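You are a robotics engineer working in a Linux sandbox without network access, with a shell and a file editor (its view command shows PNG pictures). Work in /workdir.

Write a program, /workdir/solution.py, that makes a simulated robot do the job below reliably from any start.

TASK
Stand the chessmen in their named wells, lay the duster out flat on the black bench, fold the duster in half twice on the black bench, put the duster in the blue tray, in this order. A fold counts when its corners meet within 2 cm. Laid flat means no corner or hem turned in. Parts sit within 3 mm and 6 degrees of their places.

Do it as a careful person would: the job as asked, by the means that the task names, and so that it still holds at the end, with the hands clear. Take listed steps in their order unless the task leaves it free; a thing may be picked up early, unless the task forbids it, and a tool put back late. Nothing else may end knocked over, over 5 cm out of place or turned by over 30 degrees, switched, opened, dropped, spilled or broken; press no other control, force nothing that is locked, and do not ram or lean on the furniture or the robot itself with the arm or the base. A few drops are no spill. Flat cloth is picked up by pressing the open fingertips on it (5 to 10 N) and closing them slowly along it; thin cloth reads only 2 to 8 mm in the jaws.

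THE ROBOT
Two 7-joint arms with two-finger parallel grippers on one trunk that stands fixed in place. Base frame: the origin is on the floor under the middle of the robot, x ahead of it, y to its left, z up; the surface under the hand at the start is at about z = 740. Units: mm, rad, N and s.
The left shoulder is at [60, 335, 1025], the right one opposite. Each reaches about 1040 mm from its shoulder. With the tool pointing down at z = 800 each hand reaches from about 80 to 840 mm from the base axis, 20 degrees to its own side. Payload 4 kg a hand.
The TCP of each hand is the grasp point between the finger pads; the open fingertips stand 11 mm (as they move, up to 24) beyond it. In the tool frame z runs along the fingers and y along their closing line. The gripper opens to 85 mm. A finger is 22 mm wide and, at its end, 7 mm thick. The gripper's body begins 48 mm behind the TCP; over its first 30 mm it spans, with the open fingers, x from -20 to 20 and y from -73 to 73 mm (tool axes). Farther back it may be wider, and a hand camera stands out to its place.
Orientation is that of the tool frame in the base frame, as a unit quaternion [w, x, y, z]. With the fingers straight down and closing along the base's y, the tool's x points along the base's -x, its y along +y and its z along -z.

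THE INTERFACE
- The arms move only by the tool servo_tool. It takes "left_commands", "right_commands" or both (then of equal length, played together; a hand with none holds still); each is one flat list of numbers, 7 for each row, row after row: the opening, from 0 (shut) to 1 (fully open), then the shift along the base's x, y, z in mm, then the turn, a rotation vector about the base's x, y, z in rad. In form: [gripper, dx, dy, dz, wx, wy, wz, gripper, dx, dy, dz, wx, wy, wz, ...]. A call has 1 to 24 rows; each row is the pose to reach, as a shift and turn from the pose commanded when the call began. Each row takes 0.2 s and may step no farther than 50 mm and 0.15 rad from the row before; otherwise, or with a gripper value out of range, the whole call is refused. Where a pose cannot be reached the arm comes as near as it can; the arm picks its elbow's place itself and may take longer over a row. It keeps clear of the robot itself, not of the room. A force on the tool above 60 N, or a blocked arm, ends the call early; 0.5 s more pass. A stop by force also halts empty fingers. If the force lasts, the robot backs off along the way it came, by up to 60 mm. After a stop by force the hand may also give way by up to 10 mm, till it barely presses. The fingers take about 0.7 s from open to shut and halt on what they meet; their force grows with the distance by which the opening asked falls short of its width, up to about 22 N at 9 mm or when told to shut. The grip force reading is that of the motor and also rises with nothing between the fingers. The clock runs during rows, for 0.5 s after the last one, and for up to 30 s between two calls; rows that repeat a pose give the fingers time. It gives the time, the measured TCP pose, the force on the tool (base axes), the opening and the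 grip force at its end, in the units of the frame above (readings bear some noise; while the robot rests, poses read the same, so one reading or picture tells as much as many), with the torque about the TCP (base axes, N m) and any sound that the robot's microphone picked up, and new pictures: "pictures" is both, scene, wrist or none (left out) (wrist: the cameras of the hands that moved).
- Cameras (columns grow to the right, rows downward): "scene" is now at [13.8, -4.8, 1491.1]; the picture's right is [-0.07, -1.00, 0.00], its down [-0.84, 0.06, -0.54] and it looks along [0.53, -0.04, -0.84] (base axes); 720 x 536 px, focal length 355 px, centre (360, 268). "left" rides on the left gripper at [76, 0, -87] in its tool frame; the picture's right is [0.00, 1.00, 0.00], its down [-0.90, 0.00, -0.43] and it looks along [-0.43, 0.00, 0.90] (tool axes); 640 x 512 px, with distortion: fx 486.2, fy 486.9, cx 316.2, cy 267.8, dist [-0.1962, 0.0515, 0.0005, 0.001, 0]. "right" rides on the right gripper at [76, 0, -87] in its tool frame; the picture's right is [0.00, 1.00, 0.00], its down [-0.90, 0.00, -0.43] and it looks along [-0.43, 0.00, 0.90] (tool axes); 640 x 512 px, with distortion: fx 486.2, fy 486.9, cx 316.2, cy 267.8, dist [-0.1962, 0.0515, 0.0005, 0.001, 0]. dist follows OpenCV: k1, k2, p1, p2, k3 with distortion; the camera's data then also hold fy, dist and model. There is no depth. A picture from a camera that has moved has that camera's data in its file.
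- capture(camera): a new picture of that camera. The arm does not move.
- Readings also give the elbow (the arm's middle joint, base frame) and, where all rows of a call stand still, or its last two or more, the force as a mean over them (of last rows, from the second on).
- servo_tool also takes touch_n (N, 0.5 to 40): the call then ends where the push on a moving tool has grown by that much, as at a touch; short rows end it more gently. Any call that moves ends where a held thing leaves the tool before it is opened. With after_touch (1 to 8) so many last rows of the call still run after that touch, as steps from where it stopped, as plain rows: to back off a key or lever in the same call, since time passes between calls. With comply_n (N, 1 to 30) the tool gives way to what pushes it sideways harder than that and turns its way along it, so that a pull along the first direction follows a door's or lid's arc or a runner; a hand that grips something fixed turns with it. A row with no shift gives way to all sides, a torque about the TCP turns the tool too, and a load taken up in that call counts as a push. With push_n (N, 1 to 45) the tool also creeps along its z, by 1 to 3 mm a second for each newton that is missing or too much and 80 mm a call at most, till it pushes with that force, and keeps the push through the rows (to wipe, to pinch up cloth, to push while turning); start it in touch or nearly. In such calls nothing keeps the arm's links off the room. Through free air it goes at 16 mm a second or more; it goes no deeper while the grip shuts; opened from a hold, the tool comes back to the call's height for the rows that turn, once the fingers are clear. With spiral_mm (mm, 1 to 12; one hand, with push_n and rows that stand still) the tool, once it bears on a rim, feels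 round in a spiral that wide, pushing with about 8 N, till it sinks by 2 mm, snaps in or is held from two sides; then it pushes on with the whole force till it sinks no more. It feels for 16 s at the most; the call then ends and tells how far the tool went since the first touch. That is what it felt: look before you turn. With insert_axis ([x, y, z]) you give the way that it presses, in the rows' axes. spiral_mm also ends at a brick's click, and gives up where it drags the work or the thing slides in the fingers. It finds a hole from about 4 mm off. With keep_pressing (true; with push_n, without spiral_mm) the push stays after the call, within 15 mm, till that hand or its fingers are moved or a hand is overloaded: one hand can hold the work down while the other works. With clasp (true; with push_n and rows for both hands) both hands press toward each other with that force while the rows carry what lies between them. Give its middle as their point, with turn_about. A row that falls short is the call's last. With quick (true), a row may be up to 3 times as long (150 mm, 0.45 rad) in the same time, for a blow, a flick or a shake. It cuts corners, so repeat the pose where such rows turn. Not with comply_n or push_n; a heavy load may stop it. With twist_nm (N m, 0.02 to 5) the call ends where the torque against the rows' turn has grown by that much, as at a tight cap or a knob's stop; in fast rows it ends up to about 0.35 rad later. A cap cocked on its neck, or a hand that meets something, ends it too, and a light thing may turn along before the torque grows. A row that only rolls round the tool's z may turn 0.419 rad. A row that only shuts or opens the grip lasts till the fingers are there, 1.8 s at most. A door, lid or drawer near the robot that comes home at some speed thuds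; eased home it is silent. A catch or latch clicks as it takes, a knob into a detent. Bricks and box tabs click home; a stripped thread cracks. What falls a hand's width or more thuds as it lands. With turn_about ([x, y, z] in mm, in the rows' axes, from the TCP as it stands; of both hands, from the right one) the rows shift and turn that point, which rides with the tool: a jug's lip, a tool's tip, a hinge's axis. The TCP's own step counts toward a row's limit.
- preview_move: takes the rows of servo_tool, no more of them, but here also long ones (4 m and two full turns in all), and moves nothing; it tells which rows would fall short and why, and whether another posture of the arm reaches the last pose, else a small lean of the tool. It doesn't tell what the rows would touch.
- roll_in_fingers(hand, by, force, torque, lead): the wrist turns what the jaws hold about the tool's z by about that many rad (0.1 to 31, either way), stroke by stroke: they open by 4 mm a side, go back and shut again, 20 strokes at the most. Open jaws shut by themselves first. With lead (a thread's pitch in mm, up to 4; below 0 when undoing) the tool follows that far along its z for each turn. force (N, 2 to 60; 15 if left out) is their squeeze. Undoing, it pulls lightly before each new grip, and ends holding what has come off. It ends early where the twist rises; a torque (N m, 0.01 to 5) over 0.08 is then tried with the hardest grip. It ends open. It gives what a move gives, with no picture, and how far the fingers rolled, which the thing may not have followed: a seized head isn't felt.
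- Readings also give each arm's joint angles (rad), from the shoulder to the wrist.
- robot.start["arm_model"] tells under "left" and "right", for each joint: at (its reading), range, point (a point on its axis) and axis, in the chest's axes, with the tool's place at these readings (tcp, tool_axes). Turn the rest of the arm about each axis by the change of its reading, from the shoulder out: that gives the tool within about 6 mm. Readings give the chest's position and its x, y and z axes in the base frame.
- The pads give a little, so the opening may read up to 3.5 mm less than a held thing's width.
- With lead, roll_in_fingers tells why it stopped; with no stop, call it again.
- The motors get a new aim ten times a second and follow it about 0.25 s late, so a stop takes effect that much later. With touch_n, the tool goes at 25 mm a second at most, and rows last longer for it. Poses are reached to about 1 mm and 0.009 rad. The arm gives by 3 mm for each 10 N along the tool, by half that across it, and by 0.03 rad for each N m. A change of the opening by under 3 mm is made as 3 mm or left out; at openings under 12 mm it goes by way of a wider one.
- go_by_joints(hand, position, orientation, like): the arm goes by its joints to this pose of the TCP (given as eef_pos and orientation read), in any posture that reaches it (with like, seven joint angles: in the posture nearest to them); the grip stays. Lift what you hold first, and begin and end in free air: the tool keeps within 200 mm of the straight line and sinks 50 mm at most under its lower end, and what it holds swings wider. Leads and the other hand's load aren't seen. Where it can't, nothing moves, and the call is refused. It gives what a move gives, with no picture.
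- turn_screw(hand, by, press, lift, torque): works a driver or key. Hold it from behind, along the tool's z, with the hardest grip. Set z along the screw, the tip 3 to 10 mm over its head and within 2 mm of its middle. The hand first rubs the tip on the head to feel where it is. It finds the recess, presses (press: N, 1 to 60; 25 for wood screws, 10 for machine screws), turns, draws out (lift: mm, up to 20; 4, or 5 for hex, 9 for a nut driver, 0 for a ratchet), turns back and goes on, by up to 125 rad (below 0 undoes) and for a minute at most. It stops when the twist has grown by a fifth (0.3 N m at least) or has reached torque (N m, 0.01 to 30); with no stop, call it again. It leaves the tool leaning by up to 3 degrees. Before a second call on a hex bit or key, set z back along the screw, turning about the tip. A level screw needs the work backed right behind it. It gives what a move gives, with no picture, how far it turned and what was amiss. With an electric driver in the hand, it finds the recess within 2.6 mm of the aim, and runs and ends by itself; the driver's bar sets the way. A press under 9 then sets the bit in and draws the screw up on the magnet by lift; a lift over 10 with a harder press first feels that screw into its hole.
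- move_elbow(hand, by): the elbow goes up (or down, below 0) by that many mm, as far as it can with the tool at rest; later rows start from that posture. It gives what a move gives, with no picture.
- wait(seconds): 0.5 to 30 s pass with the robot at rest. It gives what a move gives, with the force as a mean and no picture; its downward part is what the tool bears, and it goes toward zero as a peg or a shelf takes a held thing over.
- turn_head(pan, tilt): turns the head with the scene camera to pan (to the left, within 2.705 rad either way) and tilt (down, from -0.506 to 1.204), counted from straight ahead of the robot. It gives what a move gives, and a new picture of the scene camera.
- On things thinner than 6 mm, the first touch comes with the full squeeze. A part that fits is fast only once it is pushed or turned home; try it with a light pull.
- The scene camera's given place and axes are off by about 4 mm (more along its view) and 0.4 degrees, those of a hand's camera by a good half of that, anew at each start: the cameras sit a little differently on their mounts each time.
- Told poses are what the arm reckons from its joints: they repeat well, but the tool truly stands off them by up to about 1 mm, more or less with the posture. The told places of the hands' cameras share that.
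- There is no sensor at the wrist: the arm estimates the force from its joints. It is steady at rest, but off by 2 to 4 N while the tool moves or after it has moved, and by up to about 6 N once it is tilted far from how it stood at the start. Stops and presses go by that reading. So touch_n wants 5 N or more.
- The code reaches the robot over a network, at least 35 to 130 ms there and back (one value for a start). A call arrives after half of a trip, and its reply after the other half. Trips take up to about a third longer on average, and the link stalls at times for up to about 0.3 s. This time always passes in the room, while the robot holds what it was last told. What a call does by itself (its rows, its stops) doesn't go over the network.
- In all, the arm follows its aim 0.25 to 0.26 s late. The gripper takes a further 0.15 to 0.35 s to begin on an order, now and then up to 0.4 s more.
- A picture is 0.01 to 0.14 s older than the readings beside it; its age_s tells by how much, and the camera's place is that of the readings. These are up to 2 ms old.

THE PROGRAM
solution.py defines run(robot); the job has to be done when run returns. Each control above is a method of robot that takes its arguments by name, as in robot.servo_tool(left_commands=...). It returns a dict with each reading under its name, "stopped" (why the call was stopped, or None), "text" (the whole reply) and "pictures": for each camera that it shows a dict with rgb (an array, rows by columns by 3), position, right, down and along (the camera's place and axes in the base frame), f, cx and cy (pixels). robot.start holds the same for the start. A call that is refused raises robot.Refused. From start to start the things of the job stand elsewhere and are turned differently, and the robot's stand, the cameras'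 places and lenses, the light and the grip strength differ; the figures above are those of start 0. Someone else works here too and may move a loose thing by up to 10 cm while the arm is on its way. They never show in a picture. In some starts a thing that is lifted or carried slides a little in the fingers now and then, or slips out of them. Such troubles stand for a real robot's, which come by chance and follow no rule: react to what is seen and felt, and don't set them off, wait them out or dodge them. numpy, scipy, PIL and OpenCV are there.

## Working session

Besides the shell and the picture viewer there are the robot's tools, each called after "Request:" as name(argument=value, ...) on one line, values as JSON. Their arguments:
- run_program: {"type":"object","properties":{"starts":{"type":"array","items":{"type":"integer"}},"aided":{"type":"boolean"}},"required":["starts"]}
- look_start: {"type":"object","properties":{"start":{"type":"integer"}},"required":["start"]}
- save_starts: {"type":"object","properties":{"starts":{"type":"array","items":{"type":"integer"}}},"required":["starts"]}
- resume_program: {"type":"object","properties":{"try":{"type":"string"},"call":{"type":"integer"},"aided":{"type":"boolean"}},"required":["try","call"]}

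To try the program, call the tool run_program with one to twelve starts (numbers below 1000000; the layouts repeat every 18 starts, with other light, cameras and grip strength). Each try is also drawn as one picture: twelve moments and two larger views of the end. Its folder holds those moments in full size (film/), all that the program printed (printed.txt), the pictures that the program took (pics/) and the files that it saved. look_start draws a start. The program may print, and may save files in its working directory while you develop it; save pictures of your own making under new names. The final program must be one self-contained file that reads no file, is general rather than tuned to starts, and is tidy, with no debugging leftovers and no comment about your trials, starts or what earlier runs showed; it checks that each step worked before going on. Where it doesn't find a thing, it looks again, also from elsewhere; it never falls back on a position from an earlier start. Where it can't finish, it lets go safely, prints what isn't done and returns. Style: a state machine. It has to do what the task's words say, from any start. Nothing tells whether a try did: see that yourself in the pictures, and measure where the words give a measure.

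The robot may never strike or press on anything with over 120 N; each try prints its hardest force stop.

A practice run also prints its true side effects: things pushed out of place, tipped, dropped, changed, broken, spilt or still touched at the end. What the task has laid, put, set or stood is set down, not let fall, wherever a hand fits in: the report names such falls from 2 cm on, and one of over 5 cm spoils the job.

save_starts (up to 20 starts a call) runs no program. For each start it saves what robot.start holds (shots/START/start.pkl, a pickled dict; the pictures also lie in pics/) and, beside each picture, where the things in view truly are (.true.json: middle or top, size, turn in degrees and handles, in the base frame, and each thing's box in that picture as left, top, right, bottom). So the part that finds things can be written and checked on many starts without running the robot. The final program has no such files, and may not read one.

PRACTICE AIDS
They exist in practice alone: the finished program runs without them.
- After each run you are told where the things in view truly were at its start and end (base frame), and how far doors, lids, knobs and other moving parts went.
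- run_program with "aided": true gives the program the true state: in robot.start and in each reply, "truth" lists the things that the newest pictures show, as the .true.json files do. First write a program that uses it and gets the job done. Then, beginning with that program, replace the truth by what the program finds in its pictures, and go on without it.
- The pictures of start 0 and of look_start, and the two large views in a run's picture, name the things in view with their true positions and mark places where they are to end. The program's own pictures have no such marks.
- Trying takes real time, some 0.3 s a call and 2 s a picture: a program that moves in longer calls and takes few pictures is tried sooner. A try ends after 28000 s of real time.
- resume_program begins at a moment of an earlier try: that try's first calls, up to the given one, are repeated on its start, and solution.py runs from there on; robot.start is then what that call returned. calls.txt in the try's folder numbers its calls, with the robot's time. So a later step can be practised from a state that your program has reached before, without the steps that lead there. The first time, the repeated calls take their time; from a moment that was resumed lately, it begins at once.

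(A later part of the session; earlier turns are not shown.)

```bash
cd /workdir && cat src/k_chessjob.py; cat dev/dbg.py
```

```text
# ---------------------------------------------------------------- the job

CAMERA_IN_TOOL = np.array([76.0, 0.0, -87.0])
PAD_HALF_LENGTH = 19.0
LEANS = np.radians([0, 10, -10, 20, -20, 30, -30])


def surface_points(man):
    """Points about 6 mm apart that enclose a chessman."""
    ring = heading(np.arange(10) * np.pi / 5).T
    levels = np.append(np.arange(0, man.kind.height, 6.0), man.kind.height)
    points = []
    for z in levels:
        near = man.kind.points[np.abs(man.kind.points[:, 2] - z) < 4]
        radius = np.hypot(near[:, 0], near[:, 1]).max() if len(near) else 10.0
        points.append(at_height(radius * ring, z))
    return man.place(np.concatenate(points))


def grasp_pose(kind, foot, yaw, lean):
    """The hand's pose for holding a standing chessman by its head."""
    frame = tool_frame(yaw, lean)
    pad_middle = foot + (kind.tip_height + PAD_HALF_LENGTH) * UP
    return pad_middle - (fingertip_reach(kind.width) - PAD_HALF_LENGTH) * frame[:, 2], frame


class Workplace:
    """What is known about the bench, and safe ways over it."""

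    def __init__(self, robot):
        self.body = Body(robot)
        self.left, self.right = self.body.arms
        self.stand = self.leaflet = self.tray = None
        self.loose = []    # chessmen on the bench
        self.seated = {}   # chessmen by well
        self.spots = []    # red things not yet looked at closely

    def seated_man(self, well):
        man = self.seated[well]
        return Man(man.kind, self.stand.place(WELLS[well], WELL_FLOOR), turn_z(self.stand.yaw) @ man.frame)

    @property
    def men(self):
        return self.loose + [self.seated_man(well) for well in self.seated]

    def obstacles(self, but=None):
        """Points on everything that the hands must keep clear of."""
        points = [surface_points(man) for man in self.men if man is not but]
        for spot in self.spots:
            points += [surface_points(Man(KINDS['KING'], at_height(spot, BENCH_Z), np.eye(3)))]
        if self.stand:
            points.append(self.stand.place(Plan(-Stand.half, Stand.half + 1, 10).points.reshape(-1, 2)))
        if self.leaflet:
            points.append(self.leaflet.points)
        if self.tray:
            points.append(self.tray.place(edge_model(Tray.half, 0)[0][::2]))
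        return np.concatenate(points) if points else np.zeros((0, 3))

    def travel(self, arm, goal, frame, load=None, but=None, step=45.0):
        """Goes up, over and down to a pose, at the lowest height that is clear.

        `load` holds points of what is carried, in the tool frame.
        """
        goal, start, points = np.asarray(goal, float), arm.position, self.obstacles(but)
        outward = unit((start + goal)[:2] / 2 - arm.shoulder[:2])

        def safe(position, row_frame):
            span = arm.posture(position, row_frame)[0]
            if not 250 < span < 728 or hand_clearance(position, row_frame, arm.grip, points) < 14:
                return False
            if load is None:
                return True
            carried = position + load @ row_frame.T
            near = points[np.linalg.norm(points - carried.mean(0), axis=1) < 80]
            return not len(near) or np.linalg.norm(near[:, None] - carried, axis=2).min() > 14

        lowest = min(start[2], goal[2])
        for rise, bow in itertools.product(np.arange(0, 330, 20), (0, 70)):
            height = lowest + rise
            first, last = at_height(start, max(height, start[2])), at_height(goal, max(height, goal[2]))
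            across = [(last, frame)]
            if bow:
                across.insert(0, ((first + last) / 2 + at_height(bow * outward, 0), None))
            if all(safe(*row[1:]) for row in arm.path(across, 25.0, start=first)):
                ends = [(first, None)] if first[2] > start[2] + 1 else []
                return arm.move(*ends, *across, *([(goal, frame)] if last[2] > goal[2] + 1 else []), step=step)
        raise Setback(f'no clear way for the {arm.name} hand')

    def park(self, *arms):
        """Takes the hands out of the head camera's view of the bench."""
        for arm in arms or self.body.arms:
            place = np.array([380.0, 560.0 if arm is self.left else -480.0, 1060.0])
            if np.linalg.norm(arm.position - place) > 20:
                self.travel(arm, place, tool_frame(arm.side * np.pi / 2))
                arm.straighten()

    def look_poses(self, arm, target, distance, slant, yaws, lean=0.0):
        """Hand poses from which its camera sees the target `slant` off the vertical."""
        points, poses = self.obstacles(), []
        for yaw in yaws:
            frame = tool_frame(yaw, max(slant - 0.42, lean))
            eye = target + distance * at_height(-np.sin(slant) * heading(yaw), np.cos(slant))
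            position = eye - frame @ CAMERA_IN_TOOL
            if arm.can_reach(position, frame) and hand_clearance(position, frame, arm.grip, points) > 18:
                poses.append((yaw, position, frame))
        return poses

    def effort(self, arm, position, frame):
        """A measure of how far the wrist must turn for a pose, and of how near its limit it gets."""
        roll = arm.posture(position, frame)[2]
        return abs(roll - arm.roll) + 4 * max(abs(roll - np.pi) - 2.3, 0)


class Chess(Workplace):
    """States that stand the chessmen in their wells. The left hand does this work."""

    def __init__(self, robot):
        super().__init__(robot)
        self.labels = None
        self.man = self.well = self.grasp = self.held = None

    def survey(self):
        """Looks over the bench with the head camera."""
        self.park()
        view = self.body.aim_head((480, 170, BENCH_Z))
        hidden = robot_in(view, self.body)
        stand, strength = search_stand(view, hidden, (250, -350), (850, 700))
        if strength < 0.3:
            raise Setback('the stand is not to be seen')
        if not self.stand or np.linalg.norm(stand.centre - self.stand.centre) > 25:
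            half_turns = np.round((self.stand.yaw - stand.yaw) / np.pi) if self.stand else 0
            self.stand = Stand(*stand.centre, stand.yaw + np.pi * half_turns)
        self.leaflet = find_leaflet(view, hidden | grow(silhouette(view, [stand.solid]), 3)) or self.leaflet
        red = red_mask(view) & ~hidden
        if self.leaflet:
            red &= ~silhouette(view, [self.leaflet.solid]) | ~grow(white_mask(view, hidden), 3)
            red &= ~ndimage.binary_erosion(silhouette(view, [self.leaflet.solid]), iterations=8)
        self.loose = [man for man in self.loose
                      if grow(red, 3)[silhouette(view, man.parts) & ~hidden].mean() > 0.7]
        self.spots = red_spots(view, red & ~self.known_red(view, 4))
        flog('survey',self.stand.pose,'spots',np.array(self.spots),'leaflet',self.leaflet and self.leaflet.solid[:2,:2]) #DBG
        return self.calibrate if self.labels is None else self.identify

    def known_red(self, view, margin):
        return grow(silhouette(view, [part for man in self.men for part in man.parts]), margin)

    def stand_view(self):
        view = self.body.look('left')
        return PlateView(Stand, view, fingers_in(view, self.left))

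    def calibrate(self):
        """Measures the stand and the hand camera's mounting from all round, and reads the labels."""
        arm, stand, views = self.left, self.stand, []
        arm.set_grip(FULL_OPENING)
        self.body.mount_errors.pop('left', None)
        base = bearing(stand.centre - arm.shoulder[:2])
        for roll, distance in ((0.8, 270), (2.35, 240), (3.9, 270), (5.45, 240)):
            yaws = base + roll + np.array([0, 0.3, -0.3, 0.6, -0.6])
            poses = self.look_poses(arm, stand.place((0, 0)), distance, 0.36, yaws)
            if not poses:
                continue
            self.travel(arm, *poses[0][1:])
            seen = self.stand_view()
            guess, _ = search_stand(seen.view, ~seen.clear, stand.centre - 120, stand.centre + 120)
            found = seen.locate(guess, free_height=3)
            flog('calib view',found.pose[:2],np.degrees(found.yaw),found.support) #DBG
            if found.support > 0.6:
                if np.linalg.norm(found.centre - stand.centre) > 12:
                    views = []
                self.stand = stand = found
                views.append(seen)
        if len(views) < 3:
            raise Setback('the stand could not be measured')
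        error, stand, gap = calibrate_camera(views, stand)
        labels, match = read_labels(views, stand)
        flog('calib',np.round(error[:3],2).tolist(),np.degrees(error[3:]).round(2).tolist(),stand.pose[:2],np.degrees(stand.yaw),'gap',gap,labels,match) #DBG
        if gap > 0.8 or match < 0.15:
            raise Setback('the stand could not be read')
        self.body.mount_errors['left'], self.stand, self.labels = error, stand, labels
        return self.identify

    def red_view(self):
        view = self.body.look('left')
        return RedView(view, fingers_in(view, self.left) | yellow_mask(view))

    def identify(self):
        """Looks at a red thing from the side to tell which chessman it is."""
        if not self.spots:
            return self.choose
        arm = self.left
        spot = min(self.spots, key=lambda s: np.linalg.norm(s - arm.position[:2]))
        others = [s for s in self.spots if s is not spot] + [man.position[:2] for man in self.men]

        def crowding(yaw):
            offsets = (np.reshape(others, (-1, 2)) - spot) @ turn_z(yaw)[:2, :2]
            return np.sum((np.abs(offsets[:, 0]) < 115) * np.maximum(42 - np.abs(offsets[:, 1]), 0))

        poses = self.look_poses(arm, at_height(spot, BENCH_Z + 30), 260, 0.8, np.arange(24) * np.pi / 12)
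        for _ in range(3):
            if not poses:
                break
            yaw, position, frame = min(poses, key=lambda p: crowding(p[0]) + 3 * self.effort(arm, *p[1:]))
            poses = [p for p in poses if abs(wrap(p[0] - yaw)) > 0.7]
            self.travel(arm, position, frame)
            self.recognise(self.red_view())
            if not any(s is spot for s in self.spots):
                return self.identify
        self.spots = [s for s in self.spots if s is not spot]
        return self.identify

    def recognise(self, red):
        """Adds the chessmen that this view shows beyond doubt."""
        view = red.view
        known = self.known_red(view, 3)
        for pixels in blobs(red.mask, 300):
            rows = pixels[:, 1], pixels[:, 0]
            place = view.on_plane(pixels.mean(0), BENCH_Z + 25)
            offset = place - view.position
            if (known[rows].mean() > 0.3 or not red.clear[rows].all() or np.linalg.norm(offset) > 380
                    or np.hypot(*offset[:2]) < -0.7 * offset[2]):
                continue
            fits = standing_men(red, pixels, KINDS.values())
            best, rival = fits[0], next(man for man in fits if man.kind is not fits[0].kind)
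            explained = grow(silhouette(view, best.parts), 3)[rows].mean()
            log('  fit',best.kind.name,best.position[:2],np.degrees(best.facing),best.misfit,rival.kind.name,rival.misfit,explained) #DBG
            if best.misfit < 0.45 and rival.misfit > 1.4 * best.misfit and explained > 0.97:
                best.sighting = red
                self.loose.append(best)
                self.spots = [s for s in self.spots if np.linalg.norm(s - best.middle[:2]) > 35]

    def choose(self):
        """Picks the next chessman, in the leaflet's order, with its well and the way to hold it."""
        free = [well for well in range(len(WELLS)) if well not in self.seated]
        if not free:
            return self.inspect
        options = []
        for man, well in itertools.product(self.loose, free):
            rank = list(KINDS).index(man.kind.name)
            if self.labels[well] == man.kind.name and not any(o[0] < rank for o in options):
                plan = self.plan_transfer(man, well)
                if plan:
                    options.append((rank, plan[0], man, well, plan[1]))
        if not options:
            raise Setback('no chessman that is still wanted can be taken')
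        _, cost, self.man, self.well, self.grasp = min(options, key=lambda o: o[:2])
        log('choose',self.man.kind.name,self.man.position[:2],'well',self.well,np.degrees(np.array(self.grasp)),cost) #DBG
        return self.take

    def grasp_cost(self, kind, foot, yaw, lean, opening, points):
        position, frame = grasp_pose(kind, foot, yaw, lean)
        if not all(self.left.can_reach(position + rise * UP, frame) for rise in (0, 110)):
            return np.inf
        gap = hand_clearance(position, frame, opening, points)
        roll = self.left.posture(position, frame)[2]
        return np.inf if gap < 2.5 else 40 / min(gap, 16) + 2 * max(abs(roll - np.pi) - 2.2, 0)

    def plan_transfer(self, man, well):
        """The cheapest (cost, (yaw to take it, lean, yaw to set it)), or None."""
        kind, points = man.kind, self.obstacles(but=man)
        seat = self.stand.place(WELLS[well], WELL_FLOOR)
        offsets = np.arange(2) * np.pi if kind.name == 'KNIGHT' else np.arange(24) * np.pi / 12
        best = (np.inf, None)
        for lean in LEANS:
            if best[0] < 5 + 12 * abs(lean):
                break
            takes = [self.grasp_cost(kind, man.position, man.facing + o, lean, kind.width + 14, points)
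                     for o in offsets]
            sets = [self.grasp_cost(kind, seat, self.stand.yaw + o, lean, kind.width + 9, points)
                    for o in offsets]
            for (a, take), (b, put) in itertools.product(zip(offsets, takes), zip(offsets, sets)):
                if kind.facets and abs(wrap(a - b, 2 * np.pi / kind.facets)) > 0.01:
                    continue
                twist = abs(wrap(man.facing + a - self.stand.yaw - b))
                cost = take + put + 12 * abs(lean) + 0.3 * twist
                if cost < best[0]:
                    best = (cost, (a, lean, b))
        return best if best[1] else None

    def take(self):
        """Closes in on the chessman with a look at each stage, grips it and lifts it."""
        arm, man, (offset, lean, _) = self.left, self.man, self.grasp
        kind = man.kind
        arm.grip = FULL_OPENING
        for rise in (110, kind.height - kind.tip_height + 12):
            position, frame = grasp_pose(kind, man.position, man.facing + offset, lean)
            if rise > 100:
                self.travel(arm, position + rise * UP, frame)
            else:
                arm.move((position + rise * UP, frame), grip=kind.width + 14)
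            red = self.red_view()
            seen = fit_man(man, [red], SLIDING[:3 if kind.facets else 2])
            log('  hover',seen.position[:2],np.degrees(seen.facing),seen.misfit) #DBG
            if seen.misfit > 0.9 or np.linalg.norm(seen.position - man.position) > 5:
                self.loose.remove(man)
                self.spots.append(man.position[:2])
                raise Setback(f'the {kind.name.lower()} is not where it was')
            man.position, man.frame = seen.position, seen.frame
        position, frame = grasp_pose(kind, man.position, man.facing + offset, lean)
        arm.move((position + rise * UP, frame))
        if arm.shift(-rise * UP, step=8, touch_n=9):
            raise Setback('the hand met something on the way down')
        arm.set_grip(kind.width + 3)
        arm.set_grip(0)
        brief(arm,'  gripped') #DBG
        self.loose.remove(man)
        if not -4.5 < arm.opening - kind.width < 3:
            raise Setback(f'the {kind.name.lower()} is not in the fingers')
        if kind.facets:
            man.frame = turn_z(swing_and_yaw(arm.frame)[1] - offset)
        man = fit_man(man, [self.red_view()], SLIDING[:2])
        self.hold(man)
        log('  standing in grip',self.held.position,man.misfit) #DBG
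        arm.shift(30 * UP, step=15)
        return self.carry

    def hold(self, man):
        """Notes a chessman's pose in the tool frame."""
        arm = self.left
        self.held = Man(man.kind, (man.position - arm.position) @ arm.frame, arm.frame.T @ man.frame)

    def in_hand(self):
        arm, held = self.left, self.held
        return Man(held.kind, arm.position + arm.frame @ held.position, arm.frame @ held.frame)

    def check_hold(self, red):
        """Measures how the chessman now sits in the fingers."""
        arm, man = self.left, self.in_hand()
        x, y, z = arm.frame.T
        pivot = arm.position + 8 * z - man.position
        freedom = [[*x, 0, 0, 0], [*y, 0, 0, 0], [*z, 0, 0, 0],
                   [*np.cross(pivot, 0.02 * y), *0.02 * y], [*np.cross(pivot, 0.02 * x), *0.02 * x]]
        seen = fit_man(man, [red], freedom, rounds=4, stiffness=[3, 10, 1, 1, 5])
        log('  in hand',(seen.position-man.position)@arm.frame,np.degrees(rotvec_of(seen.frame@man.frame.T)@arm.frame),seen.misfit,'o',arm.opening) #DBG
        return seen

    def carry(self):
        """Brings the chessman over its well and lines it up by sight."""
        arm, (_, lean, offset) = self.left, self.grasp
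        self.check_hold(self.red_view())
        frame = tool_frame(self.stand.yaw + offset, lean)
        load = surface_points(self.held)
        for gap in (45, 5):
            foot = self.stand.place(WELLS[self.well], STAND_TOP + gap)
            if gap > 10:
                self.travel(arm, foot - frame @ self.held.position, frame, load, step=35)
            else:
                arm.move((foot - frame @ self.held.position, frame), step=20)
            red = self.red_view()
            self.check_hold(red)
            stand = PlateView(Stand, red.view, ~red.clear).fit(self.stand, (4, 2, 1.5))
            log('  stand',stand.pose[:2],np.degrees(stand.yaw),stand.support) #DBG
            if stand.support < 0.5:
                raise Setback('the stand is not where it was')
            self.stand = stand
        return self.seat

    def seat(self):
        """Lowers the chessman into its well, lets go and looks at the result."""
        arm, kind = self.left, self.held.kind
        for _ in range(3):
            miss = self.stand.place(WELLS[self.well], 0) - at_height(self.in_hand().position, 0)
            log('  miss',np.round(miss,2).tolist()) #DBG
            if np.linalg.norm(miss) < 0.35:
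                break
            arm.shift(miss)
        arm.shift((WELL_FLOOR - 4 - self.in_hand().position[2]) * UP, step=3, touch_n=7)
        brief(arm,'  down'); log('  foot',self.in_hand().position,self.stand.place(WELLS[self.well])) #DBG
        if self.in_hand().position[2] > STAND_TOP - 5:
            raise Setback('the chessman did not go into its well')
        arm.set_grip(kind.width + 9)
        self.seated[self.well] = Man(kind, np.zeros(3), np.eye(3))
        self.held = None
        arm.shift((kind.height - kind.tip_height + 50) * UP, step=20)
        seen = fit_man(self.seated_man(self.well), [self.red_view()], SLIDING)
        log('  seated',self.stand.local(seen.position)-WELLS[self.well],np.degrees(wrap(seen.facing-self.stand.yaw)),seen.misfit,'t',self.body.readings['t'],'rt',_time.time()-_T0) #DBG
        return self.choose

    def inspect(self):
        self.park()
        return None


# ---- DEV ONLY
import time as _time, json as _json
_T0=_time.time()
def log(*a):
    print(*[np.round(v,1).tolist() if isinstance(v,np.ndarray) else (round(float(v),2) if isinstance(v,(float,np.floating)) else v) for v in a],flush=True)
def brief(arm,tag=''):
    r=arm.body.readings; log(tag,'t',r['t'],arm.name[0],arm.position,'F',arm.reading('contact_force'),'o',arm.opening,'g',arm.reading('grip_force'),(r['stopped'] or '')[:40],'rt',round(_time.time()-_T0))
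def truth(body,name='duster',cam='scene'):
    if cam: body.look(cam)
    out=[t for t in body.readings.get('truth',[]) if t['name']==name]
    if name=='duster':
        if not out: return None
        t=out[0]; log('duster',np.array(t['own_corners']).astype(int).tolist(),'open',t['lies_open'],'top',t['top_z'],'t',body.readings['t'],'rt',round(_time.time()-_T0)); return np.array(t['own_corners'],float)
    return out
def loadpic(path):
    path=path[:-4] if path.endswith('.png') else path
    d=_json.load(open(path+'.json')); d['rgb']=cv2.imread(path+'.png')[:,:,::-1].copy(); return d
def crop(path,size=90,out=450):
    v=View(loadpic(path)); bl=blobs(yellow_mask(v))
    if not bl: return cv2.resize(v.rgb,(out,out))
    c=((bl[0].min(0)+bl[0].max(0))/2).astype(int); size=max(size,int(np.ptp(bl[0],axis=0).max()/2+10))
    im=cv2.copyMakeBorder(v.rgb,500,500,500,500,cv2.BORDER_CONSTANT)[c[1]+500-size:c[1]+500+size,c[0]+500-size:c[0]+500+size]
    im=cv2.resize(im,(out,out),interpolation=cv2.INTER_CUBIC); p=path.split('/'); cv2.putText(im,p[-3][-7:]+' '+p[-1][:5],(3,14),0,.5,(0,255,0),1); return im
def sheet(ims,cols=4,out='pics/m.png'):
    ims=list(ims)
    while len(ims)%cols: ims.append(ims[0]*0)
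    cv2.imwrite(out,np.vstack([np.hstack(ims[i:i+cols]) for i in range(0,len(ims),cols)])[:,:,::-1])
import pickle as _pickle
_LOG=[]; _N=[0]
def flog(*a):
    if not _LOG: _LOG.append(open('log.txt','w'))
    print(*[np.round(v,1).tolist() if isinstance(v,np.ndarray) else (round(float(v),2) if isinstance(v,(float,np.floating)) else v) for v in a],file=_LOG[0],flush=True)
def true_duster(body):
    t=[t for t in body.readings.get('truth') or [] if t['name']=='duster']
    return t[0] if t else None
_TR=[]
def trace(body,control,arguments):
    if not _TR: _TR.append(open('trace.txt','w')); _TR.append(0)
    _TR[1]+=1; r=body.readings; f=lambda k,n=0:' '.join(f'{v:.{n}f}' for v in np.atleast_1d(r.get(k,0)))
    print(_TR[1],f"{r['t']:.1f}",control[:7],*[f'{k}={v}' for k,v in arguments.items() if 'comm' not in k and np.isscalar(v)],*[f"|{a[0]} {f(a+'_eef_pos',1)} F {f(a+'_contact_force',1)} o {f(a+'_opening',1)} q {f(a+'_joint angles',1)}" for a in ('left','right')],(r.get('stopped') or '')[:70],file=_TR[0],flush=True)
def draw_shape(shape,views,C=None,marks=(),half=220):
    p=Plan(shape.centre-half,shape.centre+half+.5,1.); H=shape.plan.value(shape.height,p.points); M=shape.covers(p.points)
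    v=views[0]; im=v.sample(v.rgb,at_height(p.points,CLOTH_Z+ndimage.gaussian_filter(H,3)*M)).astype(np.uint8)
    col=cv2.applyColorMap(np.clip(np.sqrt((np.maximum(H,-1)+1)/45)*255,0,255).astype(np.uint8),cv2.COLORMAP_TURBO)[...,::-1]*M[...,None]
    out=[]
    for k,im in enumerate((im,col)):
        im=im[::-1,::-1].astype(np.uint8).copy(); Q=lambda q:tuple(int(v) for v in np.array(im.shape[1::-1])-1-np.round(p.pixels(q)))
        if C is not None:
            for c in C: cv2.circle(im,Q(c),5,(0,255,0) if c[2]<745 else (255,255,255),1)
        if k:
            for t in shape.tips()[:6]: cv2.putText(im,f'{t.doubt:.0f}',Q(t.place-14*t.inward-[5,-5]),0,.55,(255,255,255),2)
        else: cv2.putText(im,f'c {shape.centre[0]:.0f},{shape.centre[1]:.0f} a{shape.area/SIDE**2:.2f}',(4,2*half-6),0,.5,(255,255,255),1)
        out.append(im[:2*half,:2*half])
    return np.vstack(out)
def dump(job,centre):
    views,hidden=job.last_views
    t=true_duster(job.body); C=np.array(t['own_corners']) if t else None; s=job.shape
    flog('scan',_N[0],'area',s.area/SIDE**2,'floor',s.floor,'true',t and t['lies_open'],C,'t',job.body.readings['t'],'rt',_time.time()-_T0)
    for tip in s.tips()[:6]: flog('   tip',tip.place,tip.doubt,np.round(tip.marks,2).tolist(),'true' if C is not None and np.linalg.norm(C-at_height(tip.place,741),axis=1).min()<7 else '')
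    cv2.imwrite(f'scan{_N[0]:02d}.png',draw_shape(s,views,C)[:,:,::-1])
    _pickle.dump(dict(centre=centre,truth=t,views=[dict(jpg=cv2.imencode('.jpg',v.rgb,[1,97])[1],valid=np.packbits(v.valid),hidden=np.packbits(h),f=v.f,centre=v.centre,position=v.position,axes=v.axes) for v,h in zip(views,hidden)]),open(f'scan{_N[0]:02d}.pkl','wb')); _N[0]+=1
def load_scan(path):
    d=_pickle.load(open(path,'rb')); views=[]; hidden=[]
    for q in d['views']:
        v=View.__new__(View); v.rgb=cv2.imdecode(q['jpg'],1); sh=v.rgb.shape[:2]; un=lambda a:np.unpackbits(a)[:sh[0]*sh[1]].reshape(sh)>0
        v.valid=un(q['valid']); v.f,v.centre,v.position,v.axes=q['f'],q['centre'],q['position'],q['axes']; views.append(v); hidden.append(un(q['hidden']))
    return views,hidden,d['centre'],d['truth']
def SNAP(job,txt): pass
def dump_views(name,views,hidden,**more):
    _pickle.dump(dict(centre=more,truth=None,views=[dict(jpg=cv2.imencode('.jpg',v.rgb,[1,97])[1],valid=np.packbits(v.valid),hidden=np.packbits(h),f=v.f,centre=v.centre,position=v.position,axes=v.axes) for v,h in zip(views,hidden)]),open(name,'wb'))
```

```bash
cd /workdir && sed -n 1,380p src/m_clothjob.py
```

```text
# ---------------------------------------------------------------- handling the duster

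PRESS = 7.0
SCAN_HEIGHT, SCAN_RADIUS = 440.0, 95.0
CAMERA_TILT = 0.445
UPRIGHT = np.zeros(3)


class Hold:
    """Where and how a hand pinches the duster."""

    def __init__(self, arm, place, body, opening, pleat=None, step=0.0):
        self.arm, self.place, self.opening = arm, np.array(place, float), opening
        self.body = body          # the way from the fingers into the cloth
        self.pleat = body if pleat is None else pleat
        self.yaw = bearing(self.pleat)
        self.turn = 0.0           # how far the hand turns before it lets go
        self.step = step          # how much higher the inner finger stands, where the outer one is on the bench

    def pose(self, rise=0.0):
        """The hand over the hold; far out it leans, in the way that keeps both fingertips level."""
        for lean in (0, 0.1, -0.1, 0.2, -0.2, 0.3, -0.3):
            frame = turn(at_height(-left_of(self.body) * self.step / self.opening, 0)) @ tool_frame(self.yaw, lean)
            position = at_height(self.place, BENCH_Z + 11 * abs(lean) + self.step)
            position -= fingertip_reach(self.opening) * frame[:, 2]
            if np.linalg.norm(position + 110 * UP - WRIST_TO_TCP * frame[:, 2] - self.arm.shoulder) < 712:
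                break
        return position + rise * UP, frame

    def leaning(self, tip, lean, opening=0.0):
        """The hand with its fingertips at `tip`, the fingers swung toward the cloth's body."""
        frame = turn(at_height(-lean * left_of(self.body), 0)) @ tool_frame(self.yaw)
        return tip - fingertip_reach(opening) * frame[:, 2], frame

    def giving_way(self, middle):
        """The shift during the pinch that keeps the inner finger as far from `middle` as it was."""
        if self.step:
            return self.body * self.opening / 2
        toward = unit(middle - self.place)
        room = max(np.linalg.norm(middle - self.place) - 62, 0)
        return toward * min(abs(toward @ left_of(self.pleat)) * self.opening / 2, room)

    def spreading(self, frame, forward, outward):
        """Steps (opening, shift) in which the jaws open and move on, so that the cloth stays taut."""
        ways = np.array([forward, outward])
        shares = np.abs(ways @ frame[:2, 1])
        steps = [(opening, shares * opening / 2) for opening in np.linspace(14, self.opening, 4)]
        steps += [(self.opening, shares * self.opening / 2 + further) for further in ((7, 2), (14, 4), (21, 6))]
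        return [(opening, at_height(gone @ ways, 0)) for opening, gone in steps]


def fingertip_pose(arm, tip, frame):
    """The shut hand's pose with its fingertips at `tip`, leaning from `frame` only as far as reach demands."""
    axis = np.cross(-UP, at_height(unit(tip[:2] - arm.shoulder[:2]), 0))
    for swing in itertools.chain([0], *((a, -a) for a in np.radians(np.arange(2, 62, 2)))):
        leaning = turn(swing * axis) @ frame
        position = tip - fingertip_reach(0) * leaning[:, 2] + 11 * abs(leaning[2, 0]) * UP
        if 280 < np.linalg.norm(position - WRIST_TO_TCP * leaning[:, 2] - arm.shoulder) < 695:
            break
    return position, leaning


class Carry:
    """One hold, or two (left, right) that are moved like the ends of a bar.

    A station is the bar's middle, the fingertips' height over the bench, the share of the
    bar's swing and of the hands' turns that is done, and the hands' lean.
    """

    def __init__(self, holds, swing=0.0):
        self.holds, self.swing = holds, swing
        self.arms = [hold.arm for hold in holds]
        self.width = np.linalg.norm(holds[0].place - holds[-1].place)

    @property
    def middle(self):
        return (self.holds[0].place + self.holds[-1].place) / 2

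    def bar(self, share=1.0):
        return heading(bearing(self.holds[0].place - self.holds[-1].place) + share * self.swing)

    def end(self, hold):
        return 0 if len(self.holds) == 1 else 1 if hold is self.holds[0] else -1

    def poses(self, hold, stations):
        half = self.end(hold) * self.width / 2
        return [fingertip_pose(hold.arm, at_height(middle + half * self.bar(share), BENCH_Z + rise),
                               turn(lean) @ tool_frame(hold.yaw + share * hold.turn))
                for middle, rise, share, lean in stations]

    def ways(self, stations):
        return {hold.arm: self.poses(hold, stations) for hold in self.holds}

    def follow_hands(self):
        """Takes the holds' places, and the width between them, from where the fingertips are."""
        for hold in self.holds:
            hold.place = hold.arm.fingertips[:2]
        self.width = np.linalg.norm(self.holds[0].place - self.holds[-1].place)

    def rising(self, goal, rise):
        """Stations that lift what is held and bring it over a place."""
        return [(self.middle + gone * (goal - self.middle), 30 + climbed * (rise - 30), gone, UPRIGHT)
                for climbed, gone in ((0.5, 0), (0.8, 0.15), (0.95, 0.4), (1, 0.7), (1, 1))]


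def middle_of(places):
    return (places.min(0) + places.max(0)) / 2


def find_front_edge(view):
    """The x of the bench's front edge: its lit top begins behind its shaded face."""
    plan = Plan((170, -240), (450, 240), 2.0)
    shade = np.log(np.median(plan.of(view, view.rgb[..., 2]), 1) + 5)
    return plan.points[ndimage.gaussian_filter1d(shade, 1.5, order=1).argmax(), 0, 0] + 8


class Handling(Workplace):
    """Ways to look at the duster, to pinch it, to carry it and to let it go."""

    def __init__(self, robot):
        super().__init__(robot)
        self.front = self.lane = self.shape = None

    def measure_tray(self, stances):
        """Looks at the tray with the right hand's camera; returns the views that agree on it."""
        arm, views = self.right, []
        self.park()
        for view in self.head_views((480, -250)):
            tray = search_tray(view)
            if tray:
                break
        else:
            raise Setback('the tray is not to be seen')
        self.tray, self.front, arm.grip = tray, self.front or find_front_edge(view), FULL_OPENING
        for roll, distance in stances:
            yaws = bearing(tray.centre - arm.shoulder[:2]) + roll + np.array([0, 0.3, -0.3, 0.6, -0.6])
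            poses = self.look_poses(arm, tray.place((0, 0)), distance, 0.2, yaws, lean=-0.2)
            if poses:
                self.travel(arm, *poses[0][1:])
                view = self.body.look('right')
                seen = PlateView(Tray, view, fingers_in(view, arm))
                found = seen.fit(search_tray(view) or tray, (14, 7, 4, 2, 1.5), free_height=3)
                flog('tray view',found.pose,found.support,len(seen.which)) #DBG
                if found.support > 0.6:
                    if np.linalg.norm(found.centre - tray.centre) > 20:
                        views = []
                    self.tray = tray = found
                    views.append(seen)
        return views

    def calibrate_on_tray(self):
        """Measures the tray from all round, and with it the right hand camera's mounting."""
        views = self.measure_tray(((0.9, 340), (2.4, 270), (3.9, 340), (5.4, 270)))
        if len(views) < 3:
            raise Setback('the tray could not be measured')
        self.body.mount_errors['right'], self.tray, _ = calibrate_camera(views, self.tray)
        flog('tray',self.body.mount_errors['right'][:3],np.degrees(self.body.mount_errors['right'][3:])*10,self.tray.pose,'front',self.front) #DBG

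    def choose_lane(self):
        """Finds a clear place for the flat duster, with a run-up behind it."""
        front = self.front
        square = Plan((-SIDE / 2, -SIDE / 2), (SIDE / 2 + 1, SIDE / 2 + 1), SIDE / 10).points.reshape(-1, 2)
        run_up = Plan((SIDE / 2, -SIDE / 2), (330, SIDE / 2 + 1), SIDE / 10).points.reshape(-1, 2)
        best = (np.inf, None)
        for pose in itertools.product(front + np.arange(176, 275, 14), np.arange(-250, 100, 7),
                                      np.radians([-15, -8, 0, 8])):
            lane = Plate(*pose)
            lying, swept = lane.place(square, BENCH_Z), lane.place(run_up, BENCH_Z)
            gaps = [self.tray.distance(lying).min() * 1.5, self.stand.distance(lying).min(),
                    self.stand.distance(swept).min() + 15, (lying[:, 0].min() - front) * 1.5,
                    *(np.linalg.norm(lying[:, :2] - place, axis=1).min() - 30 for place in self.loose_places())]
            cost = np.sum(np.exp(-np.array(gaps) / 25)) + (abs(pose[1] + 40) + 4 * abs(pose[0] - 470)) / 2000 + abs(pose[2]) / 3
            if cost < best[0]:
                best = (cost, lane)
        self.lane = lane = best[1]
        lane.front, lane.back = (front - lane.centre[0]) - abs(np.tan(lane.yaw)) * SIDE / 2, 330.0
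        if self.leaflet:
            local = lane.local(self.leaflet.points)
            lane.back = min([lane.back, *local[np.abs(local[:, 1]) < SIDE / 2 + 15, 0] - 20])
        flog('lane',lane.pose,np.degrees(lane.yaw),lane.front,lane.back,best[0]) #DBG

    def spot_duster(self):
        """Rough places on the duster, by the head camera."""
        self.park()
        for view in self.head_views((480, -40)):
            for pixels in blobs(yellow_mask(view), 150):
                places = view.on_plane(pixels, BENCH_Z + 10)[:, :2]
                if BENCH_PLAN.holds(places.mean(0)):
                    return places
        raise Setback('the duster is not to be seen')

    def stand_by(self, arm):
        """The pose where a hand waits, clear of the duster and of the other hand's view."""
        position = np.array([450.0, -70.0 + 450.0 * arm.side, 1000.0])
        return position, tool_frame(bearing(arm.shoulder - position), -0.2)

    def scan(self, centre):
        """Looks down on the duster from four places with a hand camera."""
        options = []
        for arm, yaw in itertools.product(self.body.arms, np.arange(24) * np.pi / 12):
            poses = []
            for corner in range(4):
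                aside = at_height(SCAN_RADIUS * heading(yaw + np.pi / 4 + corner * np.pi / 2), 0)
                frame = turn(np.cross(UP, aside) / SCAN_HEIGHT) @ tool_frame(yaw + 0.12 * (corner - 1.5), -CAMERA_TILT)
                eye = at_height(centre + 38 * heading(yaw), BENCH_Z + SCAN_HEIGHT) + aside
                poses.append((eye - frame @ CAMERA_IN_TOOL, frame))
            cost = max(arm.strain(*pose) for pose in poses) + 0.05 * self.effort(arm, *poses[0])
            cost += 0.15 * abs(np.cos(2 * yaw))
            options.append((cost + 10 * (arm.name not in self.body.mount_errors), arm, poses))
        cost, arm, poses = min(options, key=lambda option: option[0])
        other = self.body.other(arm)
        flog('scan by',arm.name,cost) #DBG
        arm.grip = FULL_OPENING
        away = other.path([self.stand_by(other)])
        self.body.play({arm: arm.path([(None, None)] * min(len(away) - 1, 3) + poses[:1]), other: away})
        other.straighten()
        self.shape = Shape(self.look_from(arm, poses), centre)
        arm.straighten()
        dump(self, centre) #DBG
        return self.shape

    def look_from(self, arm, poses):
        views, hidden = [], []
        for pose in poses:
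            if np.linalg.norm(pose[0] - arm.position) > 5:
                arm.move(pose)
            views.append(self.body.look(arm.name))
            hidden.append(fingers_in(views[-1], arm))
        self.last_views=views,hidden #DBG
        return Stereo(views, hidden)

    def examine_at(self, centre):
        """Scans the duster where it should be, and looks for it afresh if it is not there."""
        try:
            if np.linalg.norm(self.scan(centre).centre - centre) > 70:
                self.scan(self.shape.centre)
        except Setback:
            self.scan(middle_of(self.spot_duster()))
        return self.shape

    def hand_risk(self, arm, poses, obstacles):
        """How hard it is for an arm to pass through these poses; infinite if it cannot."""
        rolls = [arm.posture(*pose)[2] for pose in poses]
        strain = max(arm.strain(*pose) for pose in poses)
        if strain > 1.05 or np.abs(np.diff(rolls)).max() > 2:
            return np.inf
        gap = min(hand_clearance(*pose, 26, obstacles) for pose in poses)
        return np.inf if gap < 6 else 1.5 * strain ** 2 + 3 / gap

    def arrange(self, carry, stations, turns):
        """Gives each hand its best yaw and turn (cost, angle) for the stations; tells the cost."""
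        obstacles, choices = self.obstacles(), []
        for hold, options in zip(carry.holds, turns):
            choices.append([])
            for hold.yaw in bearing(hold.pleat) + np.array([0, np.pi]):
                if hold.place[0] < self.front + 32 or hand_clearance(*hold.pose(), hold.opening, obstacles) < 7:
                    continue
                for cost, hold.turn in options:
                    poses = [hold.pose(), hold.pose(110), *carry.poses(hold, stations)]
                    cost += self.hand_risk(hold.arm, poses, obstacles)
                    if cost < np.inf:
                        choices[-1].append((cost, hold.yaw, hold.turn, poses))
                        break
        best = (np.inf, ())
        for choice in itertools.product(*choices):
            cost = sum(option[0] for option in choice)
            if len(choice) > 1 and cost < best[0]:
                gap = min(self.body.gap_between(dict(zip(carry.arms, pair)))
                          for pair in zip(choice[0][3], choice[1][3]))
                cost += np.inf if gap < 104 else max(150 - gap, 0) / 30
            best = min(best, (cost, choice), key=lambda option: option[0])
        for hold, (_, yaw, angle, _) in zip(carry.holds, best[1]):
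            hold.yaw, hold.turn = yaw, angle
        return best[0]

    def glide(self, ways, step=30.0):
        """Moves the hands in step through their waypoints (position, frame)."""
        paths = {arm: [(arm.grip, arm.position, arm.frame)] for arm in ways}
        for goals in zip(*ways.values()):
            legs = [(path, goal - path[-1][1], rotvec_of(frame @ path[-1][2].T))
                    for path, (goal, frame) in zip(paths.values(), goals)]
            count = int(np.ceil(max(max(np.linalg.norm(shift) / step, np.linalg.norm(rotvec) / 0.13, 1)
                                    for _, shift, rotvec in legs)))
            for path, shift, rotvec in legs:
                grip, position, frame = path[-1]
                path += [(grip, position + t * shift, turn(t * rotvec) @ frame)
                         for t in np.arange(1, count + 1) / count]
        self.body.play({arm: path[1:] for arm, path in paths.items()}, tolerance=12)

    def press(self, holds, force=PRESS):
        self.body.servo({h.arm: [[h.arm.grip / FULL_OPENING, 0, 0, 0, 0, 0, 0]] * 8 for h in holds},
                        push_n=force)

    def hover(self, holds, poses):
        """Brings the open hands to poses over their holds, and makes sure that the duster is still there."""
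        for arm in self.body.arms:
            if all(hold.arm is not arm for hold in holds):
                self.travel(arm, *self.stand_by(arm))
        for hold, pose in sorted(zip(holds, poses), key=lambda pair: np.linalg.norm(pair[0].arm.position - pair[1][0])):
            hold.arm.grip = hold.opening
            self.travel(hold.arm, *pose)
            if len(holds) > 1:
                hold.arm.raise_elbow()
        view = self.body.look(hold.arm.name)
        if self.shape.has_moved(view, fingers_in(view, hold.arm) | arms_in(view, [self.body.other(hold.arm)])):
            raise Setback('the duster is not where it was')

    def pinch(self, holds, middle):
        """Presses the open fingertips on the cloth and closes them along it.

        Meanwhile each hand gives way toward `middle`, so that two do not pull at each other.
        """
        for hold in holds:
            hold.arm.grip = hold.opening
        self.glide({h.arm: [h.pose(35)] for h in holds})
        self.glide({h.arm: [h.pose(6)] for h in holds}, 10)
        self.press(holds)
        count, rows = int(max(hold.opening for hold in holds) / 9), {}
        for hold in holds:
            openings, way = [*np.linspace(hold.opening, 15, count)[1:], 0], hold.giving_way(middle)
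            rows[hold.arm] = [[o / FULL_OPENING, *way * (1 - o / hold.opening), 0, 0, 0, 0] for o in openings]
            hold.arm.grip = 0.0
        self.body.servo(rows, push_n=PRESS)
        self.body.servo({h.arm: [[0, 0, 0, rise, 0, 0, 0] for rise in (6, 14, 22, 30)] for h in holds})
        for h in holds: flog('  pinched',h.arm.name,h.place,h.opening,h.arm.opening) #DBG

    def take_up(self, holds):
        """Pinches at all the holds, deeper in the cloth where it fails."""
        missing, middle = holds, np.mean([hold.place for hold in holds], 0)
        for _ in range(3):
            self.pinch(missing, middle)
            missing = [hold for hold in holds if hold.arm.opening < 1.4]
            if not missing:
                return
            for hold in missing:
                hold.place, hold.opening = hold.place + (3 if hold.step else 6) * hold.body, hold.opening + 7
                hold.arm.set_grip(hold.opening)
        raise Setback('the duster could not be pinched')

    def pick_up(self, carry):
        self.hover(carry.holds, [hold.pose(110) for hold in carry.holds])
        self.take_up(carry.holds)
        carry.follow_hands()

    def check_grip(self, carry):
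        if min(arm.opening for arm in carry.arms) < 0.9:
            raise Setback('the duster slipped from the fingers')

    def tension(self):
        bar = unit(self.left.position - self.right.position)
        return (self.right.reading('contact_force') - self.left.reading('contact_force')) @ bar / 2

    def stretch(self, carry, widest):
        """Draws the hands apart, step by step, until the cloth between them is just taut."""
        for _ in range(30):
            apart = self.left.position - self.right.position
            carry.width, tension = np.linalg.norm(apart), self.tension()
            if tension > 3.2 or carry.width > widest:
                break
            self.body.servo({arm: [[0, *3 * arm.side * unit(apart), 0, 0, 0]] for arm in carry.arms})
            self.check_grip(carry)
        flog('  stretched',carry.width,tension,self.left.opening,self.right.opening) #DBG
        carry.width -= max(tension - 2.5, 0)

    def shake(self, carry):
        swing = at_height(45 * left_of(carry.bar()), 0)
        rows = [[0, *(k * swing), 0, 0, 0] for k in (1, 1, -1, -1, 1, 1, -1, -1, 0, 0, 0, 0, 0)]
        self.body.servo({arm: rows for arm in carry.arms}, quick=True)

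    def unpinch(self, carry, forward):
        """Presses the fingertips down and opens them, which spreads the pleat again."""
        self.press(carry.holds, 5.0)
        rows = {}
        for hold in carry.holds:
            steps = hold.spreading(hold.arm.frame, forward, carry.end(hold) * carry.bar())
            rows[hold.arm] = [[opening / FULL_OPENING, *shift, 0, 0, 0] for opening, shift in steps]
            hold.arm.grip = hold.opening
        self.body.servo(rows, push_n=5.0)
```

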